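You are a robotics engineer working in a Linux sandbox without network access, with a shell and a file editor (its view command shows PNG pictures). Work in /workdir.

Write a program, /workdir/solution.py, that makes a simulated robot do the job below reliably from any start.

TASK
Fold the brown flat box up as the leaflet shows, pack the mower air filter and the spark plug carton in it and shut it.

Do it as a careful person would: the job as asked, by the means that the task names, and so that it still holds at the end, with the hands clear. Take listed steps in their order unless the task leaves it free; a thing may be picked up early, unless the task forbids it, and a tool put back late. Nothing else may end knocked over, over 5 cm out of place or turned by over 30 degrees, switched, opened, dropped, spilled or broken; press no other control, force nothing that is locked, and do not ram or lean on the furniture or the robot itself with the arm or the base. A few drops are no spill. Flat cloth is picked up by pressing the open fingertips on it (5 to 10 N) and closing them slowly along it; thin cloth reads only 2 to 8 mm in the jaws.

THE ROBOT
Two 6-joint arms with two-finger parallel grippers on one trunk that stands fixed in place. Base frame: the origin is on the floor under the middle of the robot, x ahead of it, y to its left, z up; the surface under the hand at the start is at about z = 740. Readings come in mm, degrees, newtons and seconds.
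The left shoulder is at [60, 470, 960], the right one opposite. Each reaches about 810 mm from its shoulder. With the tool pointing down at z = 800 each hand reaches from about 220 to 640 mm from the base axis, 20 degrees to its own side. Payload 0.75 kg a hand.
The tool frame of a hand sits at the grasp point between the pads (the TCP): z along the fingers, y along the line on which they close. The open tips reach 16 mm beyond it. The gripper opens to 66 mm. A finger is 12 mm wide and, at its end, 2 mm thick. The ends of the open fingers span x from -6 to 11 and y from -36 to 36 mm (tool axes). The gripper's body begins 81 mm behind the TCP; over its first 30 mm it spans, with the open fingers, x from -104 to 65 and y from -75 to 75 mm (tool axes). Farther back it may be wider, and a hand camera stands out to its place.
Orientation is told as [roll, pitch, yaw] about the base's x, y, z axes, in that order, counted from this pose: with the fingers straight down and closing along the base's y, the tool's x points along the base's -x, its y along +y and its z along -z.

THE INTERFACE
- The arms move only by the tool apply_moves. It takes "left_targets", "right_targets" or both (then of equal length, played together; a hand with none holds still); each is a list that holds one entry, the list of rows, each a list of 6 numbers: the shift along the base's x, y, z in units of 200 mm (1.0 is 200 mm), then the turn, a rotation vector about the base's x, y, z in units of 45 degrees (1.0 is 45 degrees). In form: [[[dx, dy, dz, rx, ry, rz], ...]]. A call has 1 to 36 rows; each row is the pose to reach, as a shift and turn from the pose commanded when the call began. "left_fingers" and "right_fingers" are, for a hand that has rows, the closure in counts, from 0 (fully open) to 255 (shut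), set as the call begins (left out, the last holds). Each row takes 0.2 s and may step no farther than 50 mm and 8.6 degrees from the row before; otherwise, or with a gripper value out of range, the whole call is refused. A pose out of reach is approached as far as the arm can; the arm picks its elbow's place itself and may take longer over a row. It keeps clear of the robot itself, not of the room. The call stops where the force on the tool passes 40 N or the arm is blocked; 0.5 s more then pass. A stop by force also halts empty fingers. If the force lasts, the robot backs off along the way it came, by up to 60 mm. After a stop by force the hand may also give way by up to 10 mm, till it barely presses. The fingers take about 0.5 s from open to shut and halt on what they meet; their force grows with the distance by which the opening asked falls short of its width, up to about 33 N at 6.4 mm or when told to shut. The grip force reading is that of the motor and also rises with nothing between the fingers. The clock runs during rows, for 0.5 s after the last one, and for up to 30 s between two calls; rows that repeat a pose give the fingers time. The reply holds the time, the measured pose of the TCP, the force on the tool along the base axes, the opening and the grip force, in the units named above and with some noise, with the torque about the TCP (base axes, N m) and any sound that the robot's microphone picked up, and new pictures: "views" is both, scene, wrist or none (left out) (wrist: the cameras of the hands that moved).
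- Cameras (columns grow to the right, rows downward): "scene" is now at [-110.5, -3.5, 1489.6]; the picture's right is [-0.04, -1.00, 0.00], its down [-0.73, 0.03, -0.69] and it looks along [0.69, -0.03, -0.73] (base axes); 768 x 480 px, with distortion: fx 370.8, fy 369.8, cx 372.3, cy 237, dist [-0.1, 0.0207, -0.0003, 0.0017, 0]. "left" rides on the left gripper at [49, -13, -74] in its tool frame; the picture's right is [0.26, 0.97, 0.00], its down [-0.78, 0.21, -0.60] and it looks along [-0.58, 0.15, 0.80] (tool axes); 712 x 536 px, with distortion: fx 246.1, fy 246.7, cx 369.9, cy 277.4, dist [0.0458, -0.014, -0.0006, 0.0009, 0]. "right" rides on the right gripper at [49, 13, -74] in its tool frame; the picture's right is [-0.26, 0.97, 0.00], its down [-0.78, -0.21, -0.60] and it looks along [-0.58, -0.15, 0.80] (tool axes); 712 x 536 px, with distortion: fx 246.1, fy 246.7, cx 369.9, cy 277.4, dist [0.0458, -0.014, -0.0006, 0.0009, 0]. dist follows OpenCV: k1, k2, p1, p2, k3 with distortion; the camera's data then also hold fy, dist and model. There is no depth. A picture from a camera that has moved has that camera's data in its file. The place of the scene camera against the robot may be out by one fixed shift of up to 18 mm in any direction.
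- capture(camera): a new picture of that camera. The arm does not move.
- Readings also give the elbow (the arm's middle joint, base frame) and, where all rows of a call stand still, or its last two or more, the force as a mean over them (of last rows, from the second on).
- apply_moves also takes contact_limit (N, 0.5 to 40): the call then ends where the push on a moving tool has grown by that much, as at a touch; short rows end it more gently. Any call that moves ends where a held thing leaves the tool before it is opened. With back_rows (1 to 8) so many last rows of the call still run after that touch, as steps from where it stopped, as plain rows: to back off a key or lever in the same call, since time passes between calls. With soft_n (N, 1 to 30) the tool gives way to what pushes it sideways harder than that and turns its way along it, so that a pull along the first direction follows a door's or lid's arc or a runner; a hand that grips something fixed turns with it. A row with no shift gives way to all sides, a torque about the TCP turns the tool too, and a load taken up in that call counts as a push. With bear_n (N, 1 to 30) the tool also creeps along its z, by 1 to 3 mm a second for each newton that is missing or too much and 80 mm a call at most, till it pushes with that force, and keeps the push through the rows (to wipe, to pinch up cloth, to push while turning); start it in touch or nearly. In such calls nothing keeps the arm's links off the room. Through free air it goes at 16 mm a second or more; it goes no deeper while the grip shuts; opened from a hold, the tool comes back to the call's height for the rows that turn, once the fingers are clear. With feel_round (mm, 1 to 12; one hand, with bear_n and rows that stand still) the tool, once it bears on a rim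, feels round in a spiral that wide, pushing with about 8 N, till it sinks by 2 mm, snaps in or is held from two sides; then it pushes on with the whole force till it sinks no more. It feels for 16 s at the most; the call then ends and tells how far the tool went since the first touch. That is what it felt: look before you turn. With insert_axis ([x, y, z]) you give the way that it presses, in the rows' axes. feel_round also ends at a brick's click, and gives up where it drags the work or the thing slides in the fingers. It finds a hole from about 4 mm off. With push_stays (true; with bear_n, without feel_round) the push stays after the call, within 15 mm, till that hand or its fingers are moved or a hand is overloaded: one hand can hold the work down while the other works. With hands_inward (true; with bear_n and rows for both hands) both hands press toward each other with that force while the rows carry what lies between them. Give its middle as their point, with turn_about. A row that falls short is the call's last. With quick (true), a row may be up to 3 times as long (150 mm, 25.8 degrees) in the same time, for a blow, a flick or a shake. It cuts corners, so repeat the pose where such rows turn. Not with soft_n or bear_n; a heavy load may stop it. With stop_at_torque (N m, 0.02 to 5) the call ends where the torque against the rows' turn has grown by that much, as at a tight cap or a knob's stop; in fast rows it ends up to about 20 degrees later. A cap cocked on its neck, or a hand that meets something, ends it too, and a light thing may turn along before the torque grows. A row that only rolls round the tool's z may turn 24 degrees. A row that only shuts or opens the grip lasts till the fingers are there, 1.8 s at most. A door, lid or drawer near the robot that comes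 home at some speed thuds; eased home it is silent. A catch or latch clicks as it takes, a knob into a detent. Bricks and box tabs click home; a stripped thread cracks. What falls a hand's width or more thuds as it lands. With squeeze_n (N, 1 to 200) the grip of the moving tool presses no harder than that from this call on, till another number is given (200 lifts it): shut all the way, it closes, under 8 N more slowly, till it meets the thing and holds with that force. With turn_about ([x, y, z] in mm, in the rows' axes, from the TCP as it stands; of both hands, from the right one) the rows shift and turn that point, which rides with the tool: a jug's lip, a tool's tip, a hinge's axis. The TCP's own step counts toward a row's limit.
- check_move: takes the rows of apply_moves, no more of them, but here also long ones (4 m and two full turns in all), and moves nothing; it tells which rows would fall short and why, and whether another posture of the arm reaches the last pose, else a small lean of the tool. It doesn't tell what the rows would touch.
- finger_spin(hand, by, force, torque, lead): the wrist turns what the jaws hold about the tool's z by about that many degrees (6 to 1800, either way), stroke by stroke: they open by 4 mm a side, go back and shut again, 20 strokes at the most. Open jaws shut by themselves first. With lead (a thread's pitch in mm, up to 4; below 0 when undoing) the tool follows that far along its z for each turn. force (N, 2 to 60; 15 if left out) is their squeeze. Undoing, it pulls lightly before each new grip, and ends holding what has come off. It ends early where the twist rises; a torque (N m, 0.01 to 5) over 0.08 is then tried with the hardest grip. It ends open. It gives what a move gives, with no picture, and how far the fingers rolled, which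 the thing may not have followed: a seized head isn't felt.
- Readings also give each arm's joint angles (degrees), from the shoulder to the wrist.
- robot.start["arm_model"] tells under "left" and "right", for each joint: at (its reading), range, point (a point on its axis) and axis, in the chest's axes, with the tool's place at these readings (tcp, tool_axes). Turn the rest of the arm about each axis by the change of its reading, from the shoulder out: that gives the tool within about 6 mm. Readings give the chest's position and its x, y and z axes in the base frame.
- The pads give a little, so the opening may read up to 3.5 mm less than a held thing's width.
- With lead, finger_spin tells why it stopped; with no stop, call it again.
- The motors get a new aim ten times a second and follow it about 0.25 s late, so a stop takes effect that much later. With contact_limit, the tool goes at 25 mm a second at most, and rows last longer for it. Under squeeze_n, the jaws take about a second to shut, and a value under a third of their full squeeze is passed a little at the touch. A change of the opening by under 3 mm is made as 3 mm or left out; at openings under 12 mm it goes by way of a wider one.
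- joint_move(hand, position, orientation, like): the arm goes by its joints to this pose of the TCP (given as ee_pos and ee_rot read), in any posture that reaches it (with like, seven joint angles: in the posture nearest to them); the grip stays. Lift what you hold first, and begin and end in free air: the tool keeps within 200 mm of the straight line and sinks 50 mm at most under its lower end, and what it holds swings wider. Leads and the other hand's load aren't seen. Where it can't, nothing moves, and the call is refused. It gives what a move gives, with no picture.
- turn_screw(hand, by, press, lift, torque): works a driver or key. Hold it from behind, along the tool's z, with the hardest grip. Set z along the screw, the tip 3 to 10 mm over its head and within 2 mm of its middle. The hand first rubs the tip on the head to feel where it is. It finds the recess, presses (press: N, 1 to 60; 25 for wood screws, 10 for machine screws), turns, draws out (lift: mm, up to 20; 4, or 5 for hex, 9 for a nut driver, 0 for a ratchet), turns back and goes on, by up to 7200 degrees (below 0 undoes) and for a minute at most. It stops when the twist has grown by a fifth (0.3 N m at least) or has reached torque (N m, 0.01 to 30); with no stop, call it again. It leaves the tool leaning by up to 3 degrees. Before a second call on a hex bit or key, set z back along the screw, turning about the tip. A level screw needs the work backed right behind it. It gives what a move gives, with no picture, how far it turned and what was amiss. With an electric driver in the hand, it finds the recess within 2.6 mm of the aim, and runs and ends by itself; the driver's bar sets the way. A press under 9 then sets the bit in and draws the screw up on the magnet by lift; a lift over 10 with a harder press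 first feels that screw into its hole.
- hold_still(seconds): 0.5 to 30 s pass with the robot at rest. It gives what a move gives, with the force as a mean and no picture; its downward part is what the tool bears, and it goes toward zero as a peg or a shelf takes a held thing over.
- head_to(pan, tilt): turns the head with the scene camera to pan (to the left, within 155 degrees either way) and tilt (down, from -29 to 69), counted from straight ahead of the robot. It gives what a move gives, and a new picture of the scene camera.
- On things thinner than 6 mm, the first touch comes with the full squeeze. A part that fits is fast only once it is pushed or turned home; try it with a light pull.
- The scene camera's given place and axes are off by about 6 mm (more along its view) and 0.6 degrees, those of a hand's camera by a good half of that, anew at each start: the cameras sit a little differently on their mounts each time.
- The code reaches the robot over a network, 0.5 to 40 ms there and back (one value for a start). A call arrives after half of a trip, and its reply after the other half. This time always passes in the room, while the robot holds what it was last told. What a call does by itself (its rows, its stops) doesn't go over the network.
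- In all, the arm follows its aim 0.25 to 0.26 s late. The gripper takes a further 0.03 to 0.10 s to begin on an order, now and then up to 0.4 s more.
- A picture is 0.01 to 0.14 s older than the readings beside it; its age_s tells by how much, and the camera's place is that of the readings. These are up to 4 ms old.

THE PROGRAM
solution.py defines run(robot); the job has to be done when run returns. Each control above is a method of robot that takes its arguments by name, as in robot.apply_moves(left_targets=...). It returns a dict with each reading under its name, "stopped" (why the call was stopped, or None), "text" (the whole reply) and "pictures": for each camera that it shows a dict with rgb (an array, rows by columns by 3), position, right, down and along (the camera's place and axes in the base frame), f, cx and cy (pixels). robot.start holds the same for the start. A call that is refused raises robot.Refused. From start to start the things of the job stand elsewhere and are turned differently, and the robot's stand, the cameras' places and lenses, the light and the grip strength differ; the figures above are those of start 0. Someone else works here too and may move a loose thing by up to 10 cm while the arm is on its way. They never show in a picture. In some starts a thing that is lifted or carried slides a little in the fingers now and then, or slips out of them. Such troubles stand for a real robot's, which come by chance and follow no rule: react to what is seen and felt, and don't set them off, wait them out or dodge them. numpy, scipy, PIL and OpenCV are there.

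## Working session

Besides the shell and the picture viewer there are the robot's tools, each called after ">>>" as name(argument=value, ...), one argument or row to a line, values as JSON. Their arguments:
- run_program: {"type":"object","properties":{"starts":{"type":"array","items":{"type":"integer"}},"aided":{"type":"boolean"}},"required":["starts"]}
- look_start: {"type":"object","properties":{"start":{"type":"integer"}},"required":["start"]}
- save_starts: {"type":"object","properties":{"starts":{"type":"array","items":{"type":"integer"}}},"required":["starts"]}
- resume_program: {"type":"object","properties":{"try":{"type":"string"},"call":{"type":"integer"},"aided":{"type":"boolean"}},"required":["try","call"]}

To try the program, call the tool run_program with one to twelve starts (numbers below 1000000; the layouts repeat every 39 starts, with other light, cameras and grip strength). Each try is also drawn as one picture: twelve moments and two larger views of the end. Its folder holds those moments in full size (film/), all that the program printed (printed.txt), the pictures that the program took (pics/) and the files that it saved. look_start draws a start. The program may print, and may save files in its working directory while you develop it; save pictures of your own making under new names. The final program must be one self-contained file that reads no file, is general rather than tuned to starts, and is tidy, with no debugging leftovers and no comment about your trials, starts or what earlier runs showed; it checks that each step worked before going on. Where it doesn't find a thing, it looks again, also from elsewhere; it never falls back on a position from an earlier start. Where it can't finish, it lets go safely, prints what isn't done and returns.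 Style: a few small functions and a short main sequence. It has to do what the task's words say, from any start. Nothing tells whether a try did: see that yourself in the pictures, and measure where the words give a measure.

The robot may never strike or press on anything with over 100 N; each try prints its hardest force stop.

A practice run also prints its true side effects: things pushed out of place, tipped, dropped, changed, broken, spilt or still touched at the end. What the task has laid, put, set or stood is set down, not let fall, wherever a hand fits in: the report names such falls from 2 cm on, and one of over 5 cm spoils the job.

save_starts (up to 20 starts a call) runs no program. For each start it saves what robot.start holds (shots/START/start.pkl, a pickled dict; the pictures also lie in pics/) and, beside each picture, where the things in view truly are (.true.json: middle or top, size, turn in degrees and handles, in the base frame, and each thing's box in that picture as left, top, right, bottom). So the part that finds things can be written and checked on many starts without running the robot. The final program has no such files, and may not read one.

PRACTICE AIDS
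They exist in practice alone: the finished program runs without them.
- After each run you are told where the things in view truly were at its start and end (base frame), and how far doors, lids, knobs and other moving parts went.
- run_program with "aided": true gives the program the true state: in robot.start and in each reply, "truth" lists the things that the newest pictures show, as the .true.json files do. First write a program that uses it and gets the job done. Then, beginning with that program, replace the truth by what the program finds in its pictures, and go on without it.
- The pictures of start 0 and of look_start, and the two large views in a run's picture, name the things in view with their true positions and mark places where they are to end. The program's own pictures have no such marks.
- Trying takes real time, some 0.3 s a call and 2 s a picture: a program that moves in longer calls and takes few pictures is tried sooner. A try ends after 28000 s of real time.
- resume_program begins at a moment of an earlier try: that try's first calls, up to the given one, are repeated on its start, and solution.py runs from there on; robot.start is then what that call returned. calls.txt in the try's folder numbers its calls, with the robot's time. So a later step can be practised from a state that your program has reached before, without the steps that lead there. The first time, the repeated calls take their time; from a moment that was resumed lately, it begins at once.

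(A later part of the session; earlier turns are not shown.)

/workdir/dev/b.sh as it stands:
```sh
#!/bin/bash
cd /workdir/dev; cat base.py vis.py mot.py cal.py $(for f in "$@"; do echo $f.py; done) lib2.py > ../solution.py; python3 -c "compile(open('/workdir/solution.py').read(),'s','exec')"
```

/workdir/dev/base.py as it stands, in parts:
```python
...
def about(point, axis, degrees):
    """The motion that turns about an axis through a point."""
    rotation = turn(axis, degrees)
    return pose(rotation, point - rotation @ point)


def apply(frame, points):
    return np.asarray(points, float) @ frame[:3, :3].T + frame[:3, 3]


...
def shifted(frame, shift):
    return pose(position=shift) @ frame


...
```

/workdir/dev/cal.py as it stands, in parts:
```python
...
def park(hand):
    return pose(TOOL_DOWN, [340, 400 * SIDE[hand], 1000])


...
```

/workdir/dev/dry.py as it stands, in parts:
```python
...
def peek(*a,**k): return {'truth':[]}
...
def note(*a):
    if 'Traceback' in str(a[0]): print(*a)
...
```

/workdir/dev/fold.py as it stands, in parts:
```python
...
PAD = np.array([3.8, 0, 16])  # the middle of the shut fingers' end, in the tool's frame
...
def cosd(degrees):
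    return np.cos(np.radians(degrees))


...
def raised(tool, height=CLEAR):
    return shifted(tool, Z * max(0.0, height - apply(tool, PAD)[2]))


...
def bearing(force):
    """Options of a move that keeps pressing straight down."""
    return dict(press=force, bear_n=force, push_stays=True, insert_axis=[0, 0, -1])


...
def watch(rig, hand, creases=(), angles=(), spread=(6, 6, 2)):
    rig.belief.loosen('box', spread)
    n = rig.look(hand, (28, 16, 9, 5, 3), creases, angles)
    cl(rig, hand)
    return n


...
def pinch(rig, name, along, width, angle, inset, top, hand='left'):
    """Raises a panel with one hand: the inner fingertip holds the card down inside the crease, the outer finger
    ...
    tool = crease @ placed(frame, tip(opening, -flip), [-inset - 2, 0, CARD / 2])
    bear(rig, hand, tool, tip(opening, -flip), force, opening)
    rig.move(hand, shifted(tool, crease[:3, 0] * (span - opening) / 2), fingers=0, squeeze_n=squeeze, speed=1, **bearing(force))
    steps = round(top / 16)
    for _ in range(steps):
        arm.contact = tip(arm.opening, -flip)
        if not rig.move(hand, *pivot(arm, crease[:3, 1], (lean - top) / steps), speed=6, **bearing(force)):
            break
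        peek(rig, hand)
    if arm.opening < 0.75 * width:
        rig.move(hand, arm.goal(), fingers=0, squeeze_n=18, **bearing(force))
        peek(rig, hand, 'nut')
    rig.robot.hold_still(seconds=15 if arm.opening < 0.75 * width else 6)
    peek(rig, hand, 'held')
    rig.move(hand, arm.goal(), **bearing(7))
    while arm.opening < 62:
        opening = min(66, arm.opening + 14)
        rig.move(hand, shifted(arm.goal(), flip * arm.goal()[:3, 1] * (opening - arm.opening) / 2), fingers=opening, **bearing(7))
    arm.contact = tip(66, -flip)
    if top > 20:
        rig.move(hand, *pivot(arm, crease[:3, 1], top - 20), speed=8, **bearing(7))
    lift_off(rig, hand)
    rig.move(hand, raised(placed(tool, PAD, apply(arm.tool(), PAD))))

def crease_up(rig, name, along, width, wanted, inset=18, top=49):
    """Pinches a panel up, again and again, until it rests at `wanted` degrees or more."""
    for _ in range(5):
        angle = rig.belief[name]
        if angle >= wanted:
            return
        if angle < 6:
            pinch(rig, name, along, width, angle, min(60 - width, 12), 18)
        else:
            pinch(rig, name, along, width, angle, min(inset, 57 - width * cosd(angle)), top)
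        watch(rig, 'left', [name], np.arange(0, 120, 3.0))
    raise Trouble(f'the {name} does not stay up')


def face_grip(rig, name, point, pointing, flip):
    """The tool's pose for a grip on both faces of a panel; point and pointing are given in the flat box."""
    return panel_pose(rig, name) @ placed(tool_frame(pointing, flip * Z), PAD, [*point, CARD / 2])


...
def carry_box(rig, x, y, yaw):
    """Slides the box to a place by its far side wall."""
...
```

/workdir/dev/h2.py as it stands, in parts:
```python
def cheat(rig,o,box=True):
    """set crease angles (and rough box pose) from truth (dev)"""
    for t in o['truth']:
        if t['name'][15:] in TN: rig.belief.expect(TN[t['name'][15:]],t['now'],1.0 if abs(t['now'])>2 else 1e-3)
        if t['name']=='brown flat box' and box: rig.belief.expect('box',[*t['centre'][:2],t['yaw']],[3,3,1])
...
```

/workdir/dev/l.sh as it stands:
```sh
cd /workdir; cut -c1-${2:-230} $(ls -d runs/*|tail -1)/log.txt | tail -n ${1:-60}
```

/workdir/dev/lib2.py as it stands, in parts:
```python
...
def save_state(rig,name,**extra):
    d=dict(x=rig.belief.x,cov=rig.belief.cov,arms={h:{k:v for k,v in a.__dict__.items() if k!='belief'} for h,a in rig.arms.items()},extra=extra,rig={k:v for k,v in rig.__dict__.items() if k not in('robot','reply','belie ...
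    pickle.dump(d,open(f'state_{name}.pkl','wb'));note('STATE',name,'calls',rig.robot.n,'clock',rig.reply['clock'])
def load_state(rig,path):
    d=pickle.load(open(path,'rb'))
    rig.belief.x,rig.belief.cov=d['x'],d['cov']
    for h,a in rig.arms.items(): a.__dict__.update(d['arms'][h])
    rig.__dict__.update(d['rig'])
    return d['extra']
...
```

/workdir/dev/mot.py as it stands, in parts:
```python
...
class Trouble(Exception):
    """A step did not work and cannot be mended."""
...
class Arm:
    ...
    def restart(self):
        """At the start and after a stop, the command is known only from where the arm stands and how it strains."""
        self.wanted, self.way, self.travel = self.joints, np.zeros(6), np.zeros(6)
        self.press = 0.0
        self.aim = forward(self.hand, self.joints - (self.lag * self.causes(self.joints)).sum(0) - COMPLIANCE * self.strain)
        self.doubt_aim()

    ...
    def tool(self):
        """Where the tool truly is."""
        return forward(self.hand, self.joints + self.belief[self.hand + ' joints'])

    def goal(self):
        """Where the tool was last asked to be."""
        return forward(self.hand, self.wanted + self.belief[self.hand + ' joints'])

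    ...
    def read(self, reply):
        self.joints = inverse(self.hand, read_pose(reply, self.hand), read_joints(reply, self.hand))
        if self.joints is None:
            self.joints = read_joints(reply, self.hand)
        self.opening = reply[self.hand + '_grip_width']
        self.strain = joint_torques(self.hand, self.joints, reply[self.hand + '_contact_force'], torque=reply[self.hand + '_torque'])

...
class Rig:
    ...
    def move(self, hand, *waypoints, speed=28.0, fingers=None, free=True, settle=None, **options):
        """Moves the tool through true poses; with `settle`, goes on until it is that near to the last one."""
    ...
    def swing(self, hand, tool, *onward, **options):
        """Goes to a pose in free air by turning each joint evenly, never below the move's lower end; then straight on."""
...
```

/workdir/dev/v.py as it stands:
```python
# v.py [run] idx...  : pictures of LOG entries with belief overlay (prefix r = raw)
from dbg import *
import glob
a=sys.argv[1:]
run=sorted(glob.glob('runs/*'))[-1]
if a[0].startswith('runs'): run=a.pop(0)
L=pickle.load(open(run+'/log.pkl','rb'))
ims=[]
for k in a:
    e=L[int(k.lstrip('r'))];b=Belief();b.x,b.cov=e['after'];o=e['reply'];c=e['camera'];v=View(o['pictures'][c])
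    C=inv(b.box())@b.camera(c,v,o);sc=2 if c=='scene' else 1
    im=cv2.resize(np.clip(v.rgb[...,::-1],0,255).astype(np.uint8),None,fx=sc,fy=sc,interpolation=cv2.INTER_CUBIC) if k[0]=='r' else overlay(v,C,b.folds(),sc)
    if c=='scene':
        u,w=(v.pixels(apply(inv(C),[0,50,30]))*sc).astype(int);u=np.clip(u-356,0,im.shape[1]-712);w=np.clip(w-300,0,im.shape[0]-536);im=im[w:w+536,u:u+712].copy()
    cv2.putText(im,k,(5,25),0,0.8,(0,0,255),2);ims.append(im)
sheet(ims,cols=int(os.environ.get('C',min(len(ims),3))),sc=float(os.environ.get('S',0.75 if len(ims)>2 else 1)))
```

```bash
cd /workdir; grep -n "631.1" runs/039_start4/calls.txt | head -3; cat > dev/e19.py <<'E'
def said(rig): note('   said',[l for l in rig.reply['text'].splitlines() if l.split(':')[0] not in rig.reply and 'joints allow' not in l and 'stops so far' not in l])
def main(rig):
    load_state(rig,'/workdir/runs/039_start4/state_f2.pkl')
    arm=rig.arms['right'];arm.read(rig.robot.start);arm.restart();arm.contact=PAD
    T=arm.tool();p=apply(T,PAD)
    T=about(p,X,-3)@T
    for sq,f in ((30,12),(30,25),(20,25),(14,25),(10,25),(30,25)):
        rig.move('right', T, fingers=0, squeeze_n=sq, **bearing(f));said(rig)
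        rig.robot.hold_still(seconds=2)
        peek(rig, 'right',f'{sq} {f}')
    for a in (-8,0):
        rig.move('right', about(p,X,a)@T, speed=6, **bearing(20));said(rig)
        peek(rig, 'right')
    rig.move('right', arm.goal(), fingers=50, free=False);said(rig)
    peek(rig, 'right')
E
dev/b.sh h2 fold front e19 && python3 dev/dry.py
```

```text
317:317 631.1 s apply_moves
318:318 631.1 s capture
dry ok
```

>>> resume_program(
  try="runs/039_start4",
  call=318,
  aided=true,
)

```text
start 4: the program ran to its end; ended at 653 s after 18 calls; force stops 0; side effects: spares box is still touched; spares box front is still touched; spares box inner is still touched; picture: runs/040_start4/film.png
truly, at the start (base frame, mm): brown flat box middle [303.0, 89.0, 741.0], turned 20.0 degrees; mower air filter middle [387.0, -162.0, 750.0], turned -9.0 degrees; brown flat box inside top [302.0, 91.0, 743.0], turned 20.0 degrees; spark plug carton middle [323.0, -303.0, 751.0], turned -81.0 degrees; brown flat box right side middle [412.0, 129.0, 741.0], turned to 0.0 degrees (shut 90.0, open 0.0); brown flat box front wall middle [340.0, -11.0, 741.0], turned to -0.0 degrees (shut 90.0, open 0.0); brown flat box wall top middle [349.0, -37.0, 741.0], turned to -0.0 degrees (shut 90.0, open 0.0); brown flat box right front ear middle [449.0, 28.0, 741.0], turned to -0.0 degrees (shut 90.0, open 0.0); brown flat box back wall middle [266.0, 189.0, 741.0], turned to -0.0 degrees (shut 90.0, open 0.0); brown flat box inner wall middle [359.0, -62.0, 741.0], turned to -0.0 degrees (shut 90.0, open 0.0); brown flat box left side middle [194.0, 49.0, 741.0], turned to 0.0 degrees (shut 90.0, open 0.0); brown flat box right back ear middle [375.0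, 228.0, 741.0], turned to 0.0 degrees (shut 90.0, open 0.0); brown flat box left front ear middle [231.0, -52.0, 741.0], turned to -0.0 degrees (shut 90.0, open 0.0); leaflet middle [635.0, 157.0, 873.0], turned -86.0 degrees; brown flat box lid middle [231.0, 284.0, 741.0], turned to -0.0 degrees (shut 90.0, open 0.0); brown flat box right lid wing middle [330.0, 323.0, 741.0], turned to 0.0 degrees (shut 90.0, open 0.0)
truly, at the end (base frame, mm): brown flat box middle [311.0, 131.0, 741.0], turned 1.0 degrees; mower air filter middle [387.0, -162.0, 750.0], turned -9.0 degrees; brown flat box inside top [311.0, 133.0, 743.0], turned 1.0 degrees; spark plug carton middle [323.0, -303.0, 751.0], turned -81.0 degrees; brown flat box front wall middle [312.0, 49.0, 766.0], turned to 90.5 degrees (shut 90.0, open 0.0); brown flat box inner wall middle [312.0, 56.0, 767.0], turned to 98.5 degrees (shut 90.0, open 0.0); brown flat box wall top middle [312.0, 53.0, 791.0], turned to 81.9 degrees (shut 90.0, open 0.0); brown flat box left front ear middle [249.0, 52.0, 767.0], turned to 90.0 degrees (shut 90.0, open 0.0); brown flat box right side middle [402.0, 132.0, 766.0], turned to 88.9 degrees (shut 90.0, open 0.0); brown flat box left side middle [219.0, 129.0, 766.0], turned to 88.9 degrees (shut 90.0, open 0.0); brown flat box right back ear middle [374.0, 211.0, 766.0], turned to 88.7 degrees (shut 90.0, open 0.0); brown flat box left back ear middle [245.0, 208.0, 766.0], turned to 89.1 degrees (shut 90.0, open 0.0); brown flat box back wall middle [309.0, 237.0, 741.0], turned to 0.0 degrees (shut 90.0, open 0.0); brown flat box lid flap middle [305.0, 435.0, 742.0], turned to 0.4 degrees (shut 90.0, open 0.0); brown flat box lid middle [307.0, 338.0, 741.0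], turned to -0.0 degrees (shut 90.0, open 0.0); brown flat box right lid wing middle [413.0, 343.0, 742.0], turned to 0.1 degrees (shut 90.0, open 0.0)
truly, parts that move: brown flat box right side turns from 90 (shut) to 0 (open) degrees: 0 at the start, 0 to 91.6 on the way, 88.9 at the end; brown flat box front wall turns from 90 (shut) to 0 (open) degrees: -0 at the start, -0 to 90.5 on the way, 90.5 at the end; brown flat box wall top turns from 90 (shut) to 0 (open) degrees: -0 at the start, -0 to 94.7 on the way, 81.9 at the end; brown flat box right front ear turns from 90 (shut) to 0 (open) degrees: -0 at the start, -0 to -0 on the way, -0 at the end; brown flat box back wall turns from 90 (shut) to 0 (open) degrees: -0 at the start, -1.4 to -0 on the way, 0 at the end; brown flat box inner wall turns from 90 (shut) to 0 (open) degrees: -0 at the start, -0 to 110.9 on the way, 98.5 at the end; brown flat box left side turns from 90 (shut) to 0 (open) degrees: 0 at the start, 0 to 91.6 on the way, 88.9 at the end; brown flat box right back ear turns from 90 (shut) to 0 (open) degrees: 0 at the start, 0 to 88.9 on the way, 88.7 at the end
```

```bash
cd /workdir; dev/l.sh 250 230 | grep -v "P 7 F" | sed 's/back ear[+-]=[0-9.]* *//g; s/front ear/fe/g'
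```

```text
r tips [  9.2 -71.1  30. ] [  9.2 -62.8  30. ] z [  1.2  -0.4 -57.3] err [-0.4 -0.7 -0.2] P 12 F [-0. -3. 16.] w 8.3 29.9 t 632.7
   said []
PEEK 0 30 12 632.7 [311.0, 135.0, 742.0] 1 t0 front=89.9 rim=72.1 inner=108.0 side+=88.4 side-=88.4 fe-=89.6 
r tips [  9.1 -71.1  29. ] [  9.2 -62.5  28.9] z [  1.3  -0.5 -57.3] err [-0.5 -0.5 -1.3] P 25 F [ 7. 13. 35.] w 8.6 29.9 t 636.5
   said []
PEEK 1 30 25 636.5 [311.0, 135.0, 742.0] 1 t0 front=89.8 rim=80.8 inner=99.7 side+=88.8 side-=88.8 fe-=89.6 
r tips [  8.7 -71.9  28.9] [  8.7 -63.3  28.8] z [  1.2  -0.8 -57.3] err [-0.9 -1.2 -1.4] P 25 F [-0. -1. 25.] w 8.6 19.5 t 640.0
   said []
PEEK 2 20 25 640.0 [311.0, 135.0, 742.0] 1 t0 front=89.6 rim=81.0 inner=99.4 side+=88.8 side-=88.8 fe-=89.6 
r tips [  8.1 -72.4  25.7] [  8.1 -63.4  25.6] z [  1.2  -0.8 -57.3] err [-1.5 -1.5 -4.6] P 25 F [ 5.  9. 23.] w 9.0 13.4 t 643.4
   said []
PEEK 3 14 25 643.4 [311.0, 134.0, 742.0] 1 t0 front=89.6 rim=81.0 inner=99.4 side+=88.8 side-=88.8 fe-=89.6 
r tips [  5.1 -76.3   1.8] [  5.2 -66.9   1.4] z [  0.7  -2.  -57.3] err [ -4.3  -4.9 -28.7] P 25 F [-4. -6. 22.] w 9.4 8.9 t 646.9
   said []
PEEK 4 10 25 646.9 [311.0, 131.0, 741.0] 1 t0 front=90.3 rim=81.9 inner=98.5 side+=88.9 side-=88.9 fe-=89.8 
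r tips [  5.3 -75.6   1.6] [  5.3 -67.    1.3] z [  0.6  -2.2 -57.3] err [ -4.1  -4.6 -28.8] P 25 F [ -9. -16.  28.] w 8.6 29.4 t 650.3
   said []
PEEK 5 30 25 650.3 [311.0, 131.0, 741.0] 1 t0 front=90.5 rim=81.9 inner=98.5 side+=88.9 side-=88.9 fe-=90.0 
Traceback: limit [64.7 65.5 33.1 -1.1 82.1 64.9] [65.1 72.3 19.4 -2.2 91.4 64.9] [319.3  57.1 786.1]
Traceback (most recent call last):
  File "solution.py", line 1049, in run
    try: main(rig)
         ~~~~^^^^^
  File "solution.py", line 996, in main
    rig.move('right', about(p,X,a)@T, speed=6, **bearing(20));said(rig)
    ~~~~~~~~^^^^^^^^^^^^^^^^^^^^^^^^^^^^^^^^^^^^^^^^^^^^^^^^^
  File "solution.py", line 648, in move
    raise Trouble(f'the {hand} arm cannot follow its path')
<run_path>.Trouble: the right arm cannot follow its path
```

```bash
cd /workdir; python3 - <<'E'
import pickle
for r in ('039','040'):
    L=pickle.load(open(f'runs/{r}_start4/log.pkl','rb'))
    ks=set()
    for e in L: ks|=set(e['reply'])
    print([k for k in ks if not k.startswith(('left','right'))])
print(L[-1]['reply']['text'])
print([t for t in L[-1]['reply']['truth'] if 'inner' in t['name']])
E
tail -3 runs/040_start4/calls.txt; ls runs/040_start4 runs/040_start4/film
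cat > dev/e20.py <<'E'
def said(rig): note('   said',[l for l in rig.reply['text'].splitlines() if not l.startswith(('left','right','chest','head','clock','stops so'))])
def main(rig):
    load_state(rig,'/workdir/runs/039_start4/state_f2.pkl')
    arm=rig.arms['right'];arm.read(rig.robot.start);arm.restart();arm.contact=PAD
    T=shifted(arm.tool(),Z*4)
    rig.move('right', T, free=False);said(rig)
    for w in (16,24,40):
        rig.move('right', T, fingers=w, free=False);said(rig)
        peek(rig, 'right')
    rig.move('right', shifted(T,[0,-20,90]), free=False);said(rig)
    peek(rig,'right');peek(rig,'scene')
E
dev/b.sh h2 fold front e20
```

```text
['taken', 'text', 'clock', 'stopped', 'head pan, tilt', 'chest position', 'stops so far', 'truth', 'pictures', 'chest axes']
['taken', 'text', 'clock', 'stopped', 'head pan, tilt', 'chest position', 'heard', 'stops so far', 'truth', 'pictures', 'chest axes']
taken
[{'name': 'brown flat box inner wall', 'centre': [312.0, 56.0, 767.0], 'handles': [[312.0, 56.0, 751.0]], 'moves': 'turns', 'axis': [-1.0, -0.02, 0.0], 'pivot': [312.0, 56.0, 791.0], 'now': 98.5, 'shut_open': [90.0, 0.0]}]
334 650.3 s apply_moves
335 652.8 s hold_still
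336 652.8 s capture
runs/040_start4:
calls.txt
film
film.png
kd.pkl
log.pkl
log.txt
pics
printed.txt
solution.py

runs/040_start4/film:
00_607s.png
01_607s.png
02_607s.png
03_640s.png
04_640s.png
05_640s.png
06_640s.png
07_640s.png
08_640s.png
09_653s.png
10_653s.png
11_653s.png
```

>>> resume_program(
  try="runs/040_start4",
  call=336,
  aided=true,
)

```text
start 4: the program ran to its end; ended at 659 s after 10 calls; force stops 0; side effects: none; picture: runs/041_start4/film.png
truly, at the start (base frame, mm): brown flat box middle [303.0, 89.0, 741.0], turned 20.0 degrees; mower air filter middle [387.0, -162.0, 750.0], turned -9.0 degrees; brown flat box inside top [302.0, 91.0, 743.0], turned 20.0 degrees; spark plug carton middle [323.0, -303.0, 751.0], turned -81.0 degrees; brown flat box right side middle [412.0, 129.0, 741.0], turned to 0.0 degrees (shut 90.0, open 0.0); brown flat box front wall middle [340.0, -11.0, 741.0], turned to -0.0 degrees (shut 90.0, open 0.0); brown flat box wall top middle [349.0, -37.0, 741.0], turned to -0.0 degrees (shut 90.0, open 0.0); brown flat box right front ear middle [449.0, 28.0, 741.0], turned to -0.0 degrees (shut 90.0, open 0.0); brown flat box back wall middle [266.0, 189.0, 741.0], turned to -0.0 degrees (shut 90.0, open 0.0); brown flat box inner wall middle [359.0, -62.0, 741.0], turned to -0.0 degrees (shut 90.0, open 0.0); brown flat box left side middle [194.0, 49.0, 741.0], turned to 0.0 degrees (shut 90.0, open 0.0); brown flat box right back ear middle [375.0, 228.0, 741.0], turned to 0.0 degrees (shut 90.0, open 0.0); brown flat box left front ear middle [231.0, -52.0, 741.0], turned to -0.0 degrees (shut 90.0, open 0.0); leaflet middle [635.0, 157.0, 873.0], turned -86.0 degrees; brown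 flat box lid middle [231.0, 284.0, 741.0], turned to -0.0 degrees (shut 90.0, open 0.0); brown flat box right lid wing middle [330.0, 323.0, 741.0], turned to 0.0 degrees (shut 90.0, open 0.0)
truly, at the end (base frame, mm): brown flat box middle [307.0, 120.0, 742.0], turned 1.0 degrees; mower air filter middle [387.0, -162.0, 750.0], turned -9.0 degrees; brown flat box inside top [307.0, 121.0, 743.0], turned 1.0 degrees; spark plug carton middle [323.0, -303.0, 751.0], turned -81.0 degrees; brown flat box wall top middle [308.0, 41.0, 791.0], turned to 81.4 degrees (shut 90.0, open 0.0); brown flat box front wall middle [308.0, 38.0, 766.0], turned to 89.5 degrees (shut 90.0, open 0.0); brown flat box inner wall middle [308.0, 45.0, 767.0], turned to 97.6 degrees (shut 90.0, open 0.0); brown flat box right front ear middle [371.0, 42.0, 767.0], turned to 89.6 degrees (shut 90.0, open 0.0); brown flat box right side middle [399.0, 121.0, 766.0], turned to 88.9 degrees (shut 90.0, open 0.0); brown flat box left side middle [215.0, 118.0, 766.0], turned to 88.9 degrees (shut 90.0, open 0.0); brown flat box right back ear middle [370.0, 200.0, 766.0], turned to 88.7 degrees (shut 90.0, open 0.0); brown flat box left back ear middle [241.0, 197.0, 766.0], turned to 89.1 degrees (shut 90.0, open 0.0); brown flat box back wall middle [305.0, 226.0, 742.0], turned to -0.0 degrees (shut 90.0, open 0.0); brown flat box lid flap middle [302.0, 423.0, 742.0], turned to 0.4 degrees (shut 90.0, open 0.0); brown flat box lid middle [303.0, 327.0, 741.0], turned to 0.0 degrees (shut 90.0, open 0.0); brown flat box right lid wing middle [409.0, 332.0, 742.0], turned to 0.1 degrees (shut 90.0, open 0.0)
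truly, parts that move: brown flat box right side turns from 90 (shut) to 0 (open) degrees: 0 at the start, 0 to 88.9 on the way, 88.9 at the end; brown flat box front wall turns from 90 (shut) to 0 (open) degrees: -0 at the start, -0 to 90.5 on the way, 89.5 at the end; brown flat box wall top turns from 90 (shut) to 0 (open) degrees: -0 at the start, -0 to 81.9 on the way, 81.4 at the end; brown flat box right front ear turns from 90 (shut) to 0 (open) degrees: -0 at the start, -0 to 90 on the way, 89.6 at the end; brown flat box back wall turns from 90 (shut) to 0 (open) degrees: -0 at the start, -1.4 to -0 on the way, -0 at the end; brown flat box inner wall turns from 90 (shut) to 0 (open) degrees: -0 at the start, -0 to 109.9 on the way, 97.6 at the end; brown flat box left side turns from 90 (shut) to 0 (open) degrees: 0 at the start, 0 to 88.9 on the way, 88.9 at the end; brown flat box right back ear turns from 90 (shut) to 0 (open) degrees: 0 at the start, 0 to 88.8 on the way, 88.7 at the end
```

```bash
cd /workdir; dev/l.sh 250 230 | grep -v "P 7 F" | sed 's/back ear[+-]=[0-9.]* *//g; s/front ear/fe/g'; python3 - <<'E'
import pickle
L=pickle.load(open(f'runs/040_start4/log.pkl','rb'))
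for i,e in enumerate(L): print(i,e['reply'].get('heard'))
E
python3 dev/v.py r2 r3 r4
```

```text
r tips [  3.1 -79.8   2.1] [  3.2 -71.3   1.7] z [  0.1  -3.  -57.2] err [-2.1 -4.3 -3.4] P 0 F [ 8. 14.  4.] w 8.5 29.9 t 654.0
   said []
r tips [  3.2 -84.5   2.7] [  3.3 -68.    1.8] z [  0.1  -3.1 -57.2] err [-2.1 -5.  -3.1] P 0 F [ 4. 10.  2.] w 16.6 0.6 t 654.9
   said []
PEEK 0  654.9 [308.0, 129.0, 741.0] 1 t0 front=89.5 rim=81.4 inner=97.7 side+=88.9 fe+=89.6 side-=88.9 
r tips [  3.3 -89.1   3.1] [  3.3 -64.7   1.8] z [  0.   -3.3 -57.2] err [-2.  -5.6 -2.9] P 0 F [-1. -1.  1.] w 24.5 0.1 t 656.0
   said []
PEEK 1  656.0 [309.0, 131.0, 742.0] 1 t0 front=89.5 rim=81.4 inner=97.7 side+=88.9 fe+=89.6 side-=88.9 
r tips [  3.6 -97.2   3.9] [  3.8 -57.2   1.7] z [  0.   -3.2 -57.2] err [-1.6 -5.9 -2.5] P 0 F [ 5. 10.  6.] w 40.1 0.1 t 657.2
   said []
PEEK 2  657.2 [309.0, 136.0, 741.0] 1 t0 front=89.5 rim=81.4 inner=97.7 side+=88.9 fe+=89.6 side-=88.9 
r tips [  -0.1 -122.7   75.5] [  0.  -82.4  72.2] z [ -0.8  -4.6 -57.1] err [ -4.9 -10.8 -21.5] P 0 F [ 4. 10. -2.] w 40.5 0.2 t 659.3
   said []
PEEK 3  659.3 [307.0, 120.0, 742.0] 1 t0 front=89.5 rim=81.4 inner=97.6 side+=88.9 fe+=89.6 side-=88.9 
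PEEK 4  659.3 [307.0, 120.0, 742.0] 1 t0 front=89.5 rim=81.4 inner=97.6 side+=88.9 fe+=89.6 side-=88.9 
0 None
1 click, click
2 None
3 None
4 None
5 None
```

View /workdir/tmp/v.png

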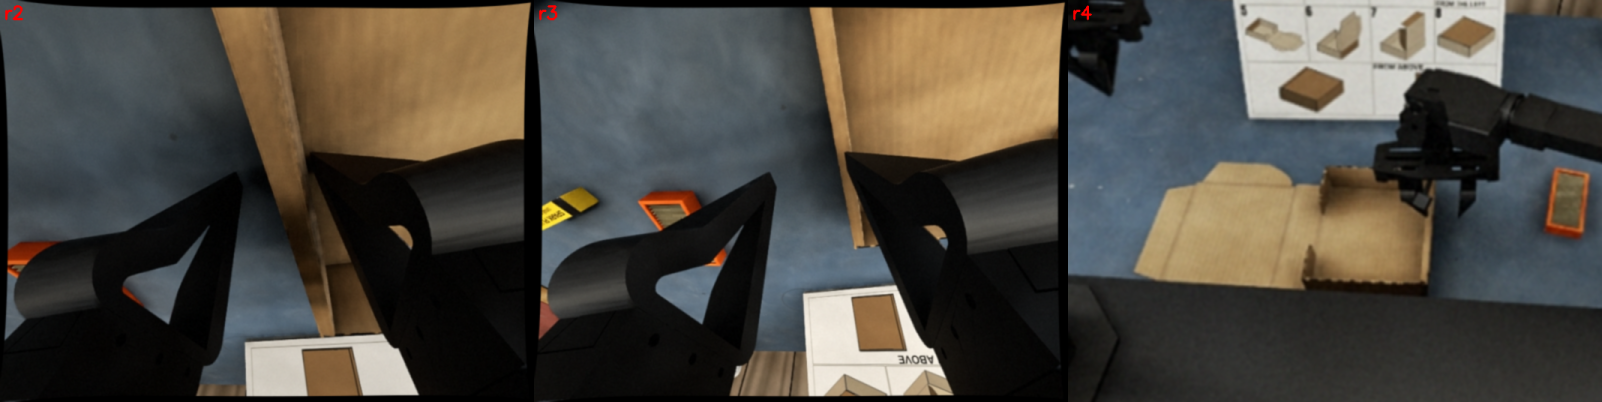

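```bash
cd /workdir
tail -1 runs/041_start4/calls.txt
python3 - <<'E'
s=open('dev/fold.py').read()
old=s[s.index('def crease_up'):s.index('def face_grip')]
new='''def crease_up(rig, name, along, width, wanted):
    """Pinches a panel up, again and again, until it rests at `wanted` degrees or more."""
    for _ in range(6):
        angle = rig.belief[name]
        if angle >= wanted:
            return
        if angle < 6:
            pinch(rig, name, along, width, angle, min(60 - width, 12), 18)
        else:
            inset = min(0.92 * width, 57 - width * cosd(angle))
            pinch(rig, name, along, width, angle, inset, np.interp(inset, [18, 34], [49, 35]))
        watch(rig, 'left', [name], np.arange(0, 120, 3.0))
    raise Trouble(f'the {name} does not stay up')


'''
s=s.replace(old,new)
s=s.replace("""    if arm.opening < 0.75 * width:
        rig.move(hand, arm.goal(), fingers=0, squeeze_n=18, **bearing(force))
        peek(rig, hand, 'nut')
    rig.robot.hold_still(seconds=15 if arm.opening < 0.75 * width else 6)
    peek(rig, hand, 'held')
""","""    if arm.opening < 0.75 * width:
        rig.move(hand, arm.goal(), fingers=0, squeeze_n=18, **bearing(force))
        peek(rig, hand, 'nut')
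    rig.robot.hold_still(seconds=10 if arm.opening < 0.75 * width else 4)
""").replace("""            break
        peek(rig, hand)
""","""            break
    peek(rig, hand)
""")
open('dev/fold.py','w').write(s)
E
cat > dev/e21.py <<'E'
def main(rig):
    load_state(rig,'/workdir/runs/039_start4/state_f2.pkl')
    for arm in rig.arms.values(): arm.read(rig.robot.start);arm.restart()
    rig.swing('right',raised(rig.arms['right'].goal()),park('right'))
    o=peek(rig);cheat(rig,o)
    carry_box(rig,378,110,0)
    save_state(rig,'h')
    crease_up(rig,'wing+',221,41.3,86)
    save_state(rig,'i')
E
dev/b.sh h2 fold front e21 && python3 dev/dry.py
```

```text
346 659.3 s capture
dry ok
```

>>> resume_program(
  try="runs/041_start4",
  call=346,
  aided=true,
)

```text
start 4: the program ran to its end; ended at 822 s after 85 calls; force stops 0; side effects: none; picture: runs/042_start4/film.png
truly, at the start (base frame, mm): brown flat box middle [303.0, 89.0, 741.0], turned 20.0 degrees; mower air filter middle [387.0, -162.0, 750.0], turned -9.0 degrees; brown flat box inside top [302.0, 91.0, 743.0], turned 20.0 degrees; spark plug carton middle [323.0, -303.0, 751.0], turned -81.0 degrees; brown flat box right side middle [412.0, 129.0, 741.0], turned to 0.0 degrees (shut 90.0, open 0.0); brown flat box front wall middle [340.0, -11.0, 741.0], turned to -0.0 degrees (shut 90.0, open 0.0); brown flat box wall top middle [349.0, -37.0, 741.0], turned to -0.0 degrees (shut 90.0, open 0.0); brown flat box right front ear middle [449.0, 28.0, 741.0], turned to -0.0 degrees (shut 90.0, open 0.0); brown flat box back wall middle [266.0, 189.0, 741.0], turned to -0.0 degrees (shut 90.0, open 0.0); brown flat box inner wall middle [359.0, -62.0, 741.0], turned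 to -0.0 degrees (shut 90.0, open 0.0); brown flat box left side middle [194.0, 49.0, 741.0], turned to 0.0 degrees (shut 90.0, open 0.0); brown flat box right back ear middle [375.0, 228.0, 741.0], turned to 0.0 degrees (shut 90.0, open 0.0); brown flat box left front ear middle [231.0, -52.0, 741.0], turned to -0.0 degrees (shut 90.0, open 0.0); leaflet middle [635.0, 157.0, 873.0], turned -86.0 degrees; brown flat box lid middle [231.0, 284.0, 741.0], turned to -0.0 degrees (shut 90.0, open 0.0); brown flat box right lid wing middle [330.0, 323.0, 741.0], turned to 0.0 degrees (shut 90.0, open 0.0)
truly, at the end (base frame, mm): brown flat box middle [388.0, 108.0, 742.0], turned 2.0 degrees; mower air filter middle [387.0, -162.0, 750.0], turned -9.0 degrees; brown flat box inside top [388.0, 110.0, 743.0], turned 2.0 degrees; spark plug carton middle [323.0, -303.0, 751.0], turned -81.0 degrees; brown flat box right lid wing middle [464.0, 321.0, 760.0], turned to 101.6 degrees (shut 90.0, open 0.0); brown flat box lid middle [381.0, 315.0, 741.0], turned to 0.0 degrees (shut 90.0, open 0.0); brown flat box right back ear middle [450.0, 189.0, 767.0], turned to 88.6 degrees (shut 90.0, open 0.0); brown flat box lid flap middle [378.0, 412.0, 742.0], turned to 0.4 degrees (shut 90.0, open 0.0); brown flat box back wall middle [384.0, 214.0, 742.0], turned to -0.0 degrees (shut 90.0, open 0.0); brown flat box left back ear middle [321.0, 184.0, 767.0], turned to 89.1 degrees (shut 90.0, open 0.0); brown flat box left lid wing middle [275.0, 315.0, 742.0], turned to 0.2 degrees (shut 90.0, open 0.0); leaflet middle [635.0, 157.0, 873.0], turned -86.0 degrees; brown flat box right side middle [480.0, 111.0, 766.0], turned to 88.9 degrees (shut 90.0, open 0.0); brown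 flat box left side middle [296.0, 105.0, 766.0], turned to 88.9 degrees (shut 90.0, open 0.0); brown flat box right front ear middle [453.0, 32.0, 767.0], turned to 89.6 degrees (shut 90.0, open 0.0); brown flat box wall top middle [390.0, 30.0, 791.0], turned to 81.4 degrees (shut 90.0, open 0.0)
truly, parts that move: brown flat box right side turns from 90 (shut) to 0 (open) degrees: 0 at the start, 0 to 88.9 on the way, 88.9 at the end; brown flat box front wall turns from 90 (shut) to 0 (open) degrees: -0 at the start, -0 to 90.5 on the way, 89.5 at the end; brown flat box wall top turns from 90 (shut) to 0 (open) degrees: -0 at the start, -0 to 81.9 on the way, 81.4 at the end; brown flat box right front ear turns from 90 (shut) to 0 (open) degrees: -0 at the start, -0 to 90 on the way, 89.6 at the end; brown flat box back wall turns from 90 (shut) to 0 (open) degrees: -0 at the start, -0.2 to -0 on the way, -0 at the end; brown flat box inner wall turns from 90 (shut) to 0 (open) degrees: -0 at the start, -0 to 98.6 on the way, 97.6 at the end; brown flat box left side turns from 90 (shut) to 0 (open) degrees: 0 at the start, 0 to 88.9 on the way, 88.9 at the end; brown flat box right back ear turns from 90 (shut) to 0 (open) degrees: 0 at the start, 0 to 88.7 on the way, 88.6 at the end
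```

```bash
cd /workdir; dev/l.sh 250 230 | grep -v "P 7 F" | sed -E 's/(back ear|front ear|side)[+-]=[0-9.]* *//g; s/(front|rim|inner)=[0-9.]* *//g'
```

```text
r tips [  29.  -538.4  256.2] [  29.3 -497.9  257.1] z [  1.9   1.4 -57.3] err [ 3.5  3.4 12.7] P 0 F [ 5.  1. -1.] w 40.5 0.1 t 664.3
PEEK 0  664.3 [307.0, 120.0, 742.0] 1 t0 
l tips [77.7 -4.7 59.5] [103.6  -4.3  59.4] z [ -0.3   0.7 -57.3] err [ 0.1  0.  -0.6] P 0 F [-0. -0.  3.] w 25.9 0.0 t 669.5
l tips [77.3 -5.3 30.2] [103.2  -5.1  29.8] z [ -1.1  -0.  -57.3] err [ 0.5 -0.4  0. ] P 0 F [ 4. -3.  0.] w 25.9 0.0 t 672.1
l tips [89.  -4.5 28.9] [91.  -4.5 28.9] z [ -1.1   0.1 -57.3] err [ 0.3  0.3 -1.1] P 0 F [ 3. -4.  1.] w 2.0 29.8 t 673.0
grip True
l tips [159.3 -17.   29.6] [161.3 -17.   29.6] z [ -1.4   0.1 -57.3] err [-0.2  0.1 -0.4] P 0 F [-10.   8.   2.] w 2.0 30.6 t 675.9
l tips [150.  -16.8  28.8] [173.9 -17.   28.5] z [ -0.9   0.  -57.3] err [ 1.3  0.2 -1.4] P 0 F [ 4. -3.  2.] w 23.9 0.1 t 676.8
l tips [148.4 -14.7 104.3] [172.3 -15.  103.8] z [ -1.3   0.4 -57.3] err [-0.1  2.1 -6. ] P 0 F [-1.  1. -5.] w 23.9 0.1 t 679.0
LOOK 1 left 18 (218, 1.1864147217894034) [377.8 111.6   0.6] | TRUE [377.0, 110.0, 742.0] 1 t0 front
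  cheat 32 [378.2 106.7   0.5]
STATE h calls 10 clock 679.0
l tips [-10.1  -3.4  30.5] [50.6 -3.4 27.8] z [ -2.6  -0.2 -57.2] err [ 1.6  0.5 -0.7] P 0 F [ 1. -1.  2.] w 60.8 0.1 t 682.7
l tips [-11.8  -2.4   6.6] [48.9 -2.4  3.4] z [ -3.1   0.1 -57.2] err [ 0.   1.4 -0.9] P 0 F [0. 1. 3.] w 60.8 0.0 t 684.2
l tips [-9.6 -2.7  2.4] [51.2 -2.2 -0.3] z [ -2.5   0.1 -57.2] err [2.1 1.3 1.1] P 0 F [ 4. -0.  8.] w 60.8 0.0 t 685.5
l tips [-9.5 -2.4  2.3] [51.2 -1.9 -0.2] z [ -2.4   0.1 -57.3] err [2.1 1.6 1.2] P 24 F [ 7. -2. 23.] w 60.7 0.1 t 687.3
l tips [-8.7 -2.3  2.5] [42.2 -1.9  0.4] z [ -2.3   0.1 -57.3] err [2.  1.7 1.6] P 24 F [ 6. -1. 17.] w 50.9 14.8 t 689.0
l tips [-8.9 -1.9  2.7] [37.9 -1.4 18.3] z [ 18.1  -0.1 -54.4] err [1.1 2.1 0.7] P 24 F [ 0.  0. 26.] w 49.3 14.3 t 691.5
PEEK 2  691.5 [378.0, 110.0, 742.0] 1 t0 wing+=27.4 
l tips [12.1 -2.5 47.1] [74.9 -2.2 67.6] z [ 17.7   0.2 -54.5] err [-1.   1.4 -7.5] P 0 F [-0.  1. -5.] w 66.1 0.1 t 706.9
l tips [ 11.9  -3.  115.8] [ 78.   -2.8 113.5] z [ -2.   -0.2 -57.3] err [ 1.2 -0.5  6.2] P 0 F [-8.  2. -1.] w 66.1 0.0 t 709.0
scan ['wing+'] 0:-6 3:-4 6:0 9:0 12:-5
LOOK 3 left 79 (485, 1.0231512245018788) [380.9 104.7   0.2] wing+=6 | TRUE [380.0, 109.0, 742.0] 1 t0 
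  cheat 86 [381.1 105.8   0.3]
l tips [-15.9  -2.5  32.8] [50.2 -2.9 31.7] z [ -0.9   0.1 -57.3] err [0.7 1.1 1.4] P 0 F [2. 0. 2.] w 66.1 0.0 t 711.8
l tips [-16.9  -2.2   7.9] [49.2 -2.6  6.7] z [ -1.1   0.2 -57.3] err [-0.3  1.4  0.4] P 0 F [-0.  1.  3.] w 66.1 0.0 t 713.3
l tips [-17.6  -1.9   2.7] [48.4 -2.3  1.3] z [ -1.2   0.2 -57.3] err [-1.   1.7  1.1] P 0 F [-3.  2.  7.] w 66.1 0.1 t 714.6
l tips [-17.4  -1.7   2.6] [48.7 -2.1  1.2] z [ -1.2   0.2 -57.3] err [-0.8  1.9  1. ] P 21 F [ 1.  0. 21.] w 66.1 0.0 t 716.3
l tips [-16.9  -2.1   2.3] [40.2 -2.4  1.1] z [ -1.2   0.2 -57.3] err [-0.7  1.5  0.8] P 21 F [ 4. -1. 16.] w 57.1 8.9 t 717.8
l tips [-17.1  -1.7   2.8] [35.6 -2.1 17.4] z [ 15.2   0.1 -55.2] err [-2.   1.9  0.5] P 21 F [-1.  1. 22.] w 54.7 9.2 t 720.0
l tips [-11.5  -1.4   3.2] [20.8 -1.3 23.2] z [ 30.1  -0.2 -48.8] err [-3.   2.6 -4.2] P 21 F [ 1.  1. 14.] w 38.0 8.2 t 723.9
l tips [-11.9  -0.6   3.3] [13.4 -0.6 31.4] z [ 42.6   0.3 -38.4] err [-3.   3.1 -4.5] P 21 F [-3.  2. 25.] w 37.8 9.1 t 726.0
PEEK 4  726.0 [374.0, 107.0, 742.0] 2 t0 wing+=58.0 
l tips [-7.5 -2.3 46.1] [53.4 -2.7 67.7] z [ 19.2  -0.1 -54. ] err [ 0.1  1.3 -6.2] P 0 F [-1.  0. -4.] w 64.6 0.0 t 739.6
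l tips [ -9.2  -3.1 112.6] [ 55.4  -2.9 112.1] z [ -0.4  -0.2 -57.3] err [-0.1 -0.5  3.8] P 0 F [-7.  1. -1.] w 64.6 0.2 t 741.7
scan ['wing+'] 0:-6 3:-6 6:-6 9:-6 12:-6 15:-6 18:-4 21:-2 24:0 27:-1 30:-3 33:-4 36:-8
LOOK 5 left 64 (480, 1.1699937814151475) [375.7 103.1   1.4] wing+=25 | TRUE [374.0, 107.0, 742.0] 2 t0 front ear
  cheat 76 [375.7 104.1   1.4]
l tips [-20.2  -4.7  34.7] [44.4 -4.4 33.8] z [ -0.8   0.  -57.3] err [ 0.8 -0.7  3.4] P 0 F [ 1. -0.  2.] w 64.6 0.1 t 744.6
l tips [-22.4  -3.8   7.4] [42.2 -3.6  6.4] z [ -1.    0.1 -57.3] err [-1.4  0.1  0. ] P 0 F [ 1. -0.  2.] w 64.6 0.0 t 746.1
l tips [-23.4  -3.5   2.6] [41.6 -3.4  1.4] z [ -1.1   0.1 -57.3] err [-2.   0.3  1.1] P 0 F [-3.  1.  9.] w 65.0 0.4 t 747.2
l tips [-23.1  -3.4   2.5] [41.8 -3.2  1.3] z [ -1.1  -0.  -57.3] err [-1.8  0.5  1. ] P 21 F [-1.  2. 21.] w 65.0 0.9 t 749.0
l tips [-23.   -3.3   2.4] [33.2 -3.4  1.2] z [ -1.2   0.1 -57.3] err [-2.1  0.5  0.9] P 21 F [ 1. -0. 18.] w 56.3 8.5 t 750.7
l tips [-23.   -3.1   2.7] [25.7 -3.2 14.8] z [ 13.8  -0.  -55.6] err [-4.7  0.6 -0.2] P 21 F [-5.  1. 24.] w 50.2 8.4 t 752.8
l tips [-13.5  -3.2   3.3] [ 5.3 -3.1 13.6] z [ 27.7  -0.1 -50.2] err [-7.2  0.7 -7.2] P 21 F [-3.  1.  7.] w 21.4 7.3 t 756.6
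l tips [-10.   -3.4   3. ] [ 0.9 -3.2 13.7] z [ 40.1  -0.2 -40.9] err [-5.6  0.5 -9.9] P 21 F [-5. -0. 25.] w 15.3 9.0 t 758.7
PEEK 6  758.7 [374.0, 103.0, 742.0] 4 t0 wing+=108.2 
l tips [-10.   -3.5   3.1] [ 0.7 -3.3 13.7] z [ 40.1  -0.2 -40.9] err [-5.7  0.4 -9.9] P 21 F [-5. -0. 27.] w 15.1 16.7 t 759.7
PEEK 7 nut 759.7 [374.0, 103.0, 742.0] 4 t0 wing+=108.5 
l tips [-2.6 -4.9 45.5] [59.6 -4.9 67.8] z [ 19.4  -0.2 -53.9] err [ -0.8  -1.  -13.8] P 0 F [-1.  1. -5.] w 66.1 0.0 t 781.2
l tips [ -3.8  -4.5 112.9] [ 62.3  -4.4 111.9] z [ -0.8   0.3 -57.3] err [0.7 0.4 3.9] P 0 F [-8.  2. -1.] w 66.1 0.1 t 783.3
scan ['wing+'] 57:-10 60:-5 63:0 66:-1 69:-10
LOOK 8 left 76 (476, 0.9301996437843353) [373.4 101.4   1.3] wing+=64 | TRUE [372.0, 107.0, 742.0] 2 t0 front ear
  cheat 75 [373.2 103.6   1.4]
l tips [-39.7  -3.5  34.4] [26.4 -3.  33.3] z [ -0.9  -0.1 -57.3] err [-0.5  0.5  2.9] P 0 F [ 2. -1.  2.] w 66.1 0.1 t 786.3
l tips [-40.4  -3.4   7.5] [25.7 -3.1  6.5] z [ -0.9  -0.1 -57.3] err [-1.2  0.6  0.1] P 0 F [ 2. -0.  2.] w 66.1 0.1 t 787.8
l tips [-42.5  -2.3   2.3] [23.6 -2.1  0.5] z [ -1.5   0.  -57.3] err [-3.1  1.6  0.5] P 0 F [-7.  2. 11.] w 66.1 0.1 t 789.1
l tips [-42.4  -2.2   2.2] [23.7 -2.   0.5] z [ -1.5   0.2 -57.3] err [-3.   1.7  0.4] P 21 F [-2.  1. 23.] w 66.1 0.1 t 790.9
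l tips [-41.4  -2.4   2.1] [12.1 -2.5  0.5] z [ -1.8   0.3 -57.3] err [-4.3  1.3  0.4] P 21 F [-4. -0. 22.] w 53.5 5.6 t 792.5
l tips [-35.6  -2.3   2.6] [ 3.4 -2.3 14.1] z [ 16.2   0.2 -55. ] err [-4.6  1.5 -1.4] P 21 F [-4. -2. 22.] w 40.7 8.6 t 794.9
l tips [-28.8  -2.7   3.1] [-13.1  -2.7  13.6] z [ 31.9  -0.3 -47.6] err [-6.2  1.2 -7.6] P 21 F [-6.  2. 20.] w 18.9 2.9 t 797.7
PEEK 9  797.7 [385.0, 106.0, 742.0] 2 t0 wing+=156.5 
l tips [-25.2  -2.4   3.1] [-18.8  -2.4   7.4] z [ 31.7  -0.2 -47.7] err [ -7.2   1.5 -10.6] P 21 F [-10.   2.  23.] w 7.7 20.7 t 798.6
PEEK 10 nut 798.6 [385.0, 106.0, 742.0] 2 t0 wing+=169.5 
l tips [-16.8  -1.2  46.3] [42.6 -1.  67.8] z [ 19.5   0.3 -53.9] err [  0.3   2.6 -12. ] P 0 F [-1.  1. -5.] w 63.2 0.1 t 819.9
l tips [-15.7  -1.7 112.3] [ 47.5  -1.7 111.7] z [ -0.6  -0.2 -57.3] err [ 2.9 -0.5  3.5] P 0 F [-8.  2.  0.] w 63.2 0.0 t 822.0
scan ['wing+'] 90:-6 93:-1 96:0 99:-1 102:-3 105:-3 108:-3 111:-2 114:-2 117:-1
LOOK 11 left 100 (450, 0.7601045243343166) [389.5 102.2   1.3] wing+=96 | TRUE [388.0, 108.0, 742.0] 2 t0 front e
  cheat 114 [389.5 105.4   1.5]
STATE i calls 85 clock 822.0
```

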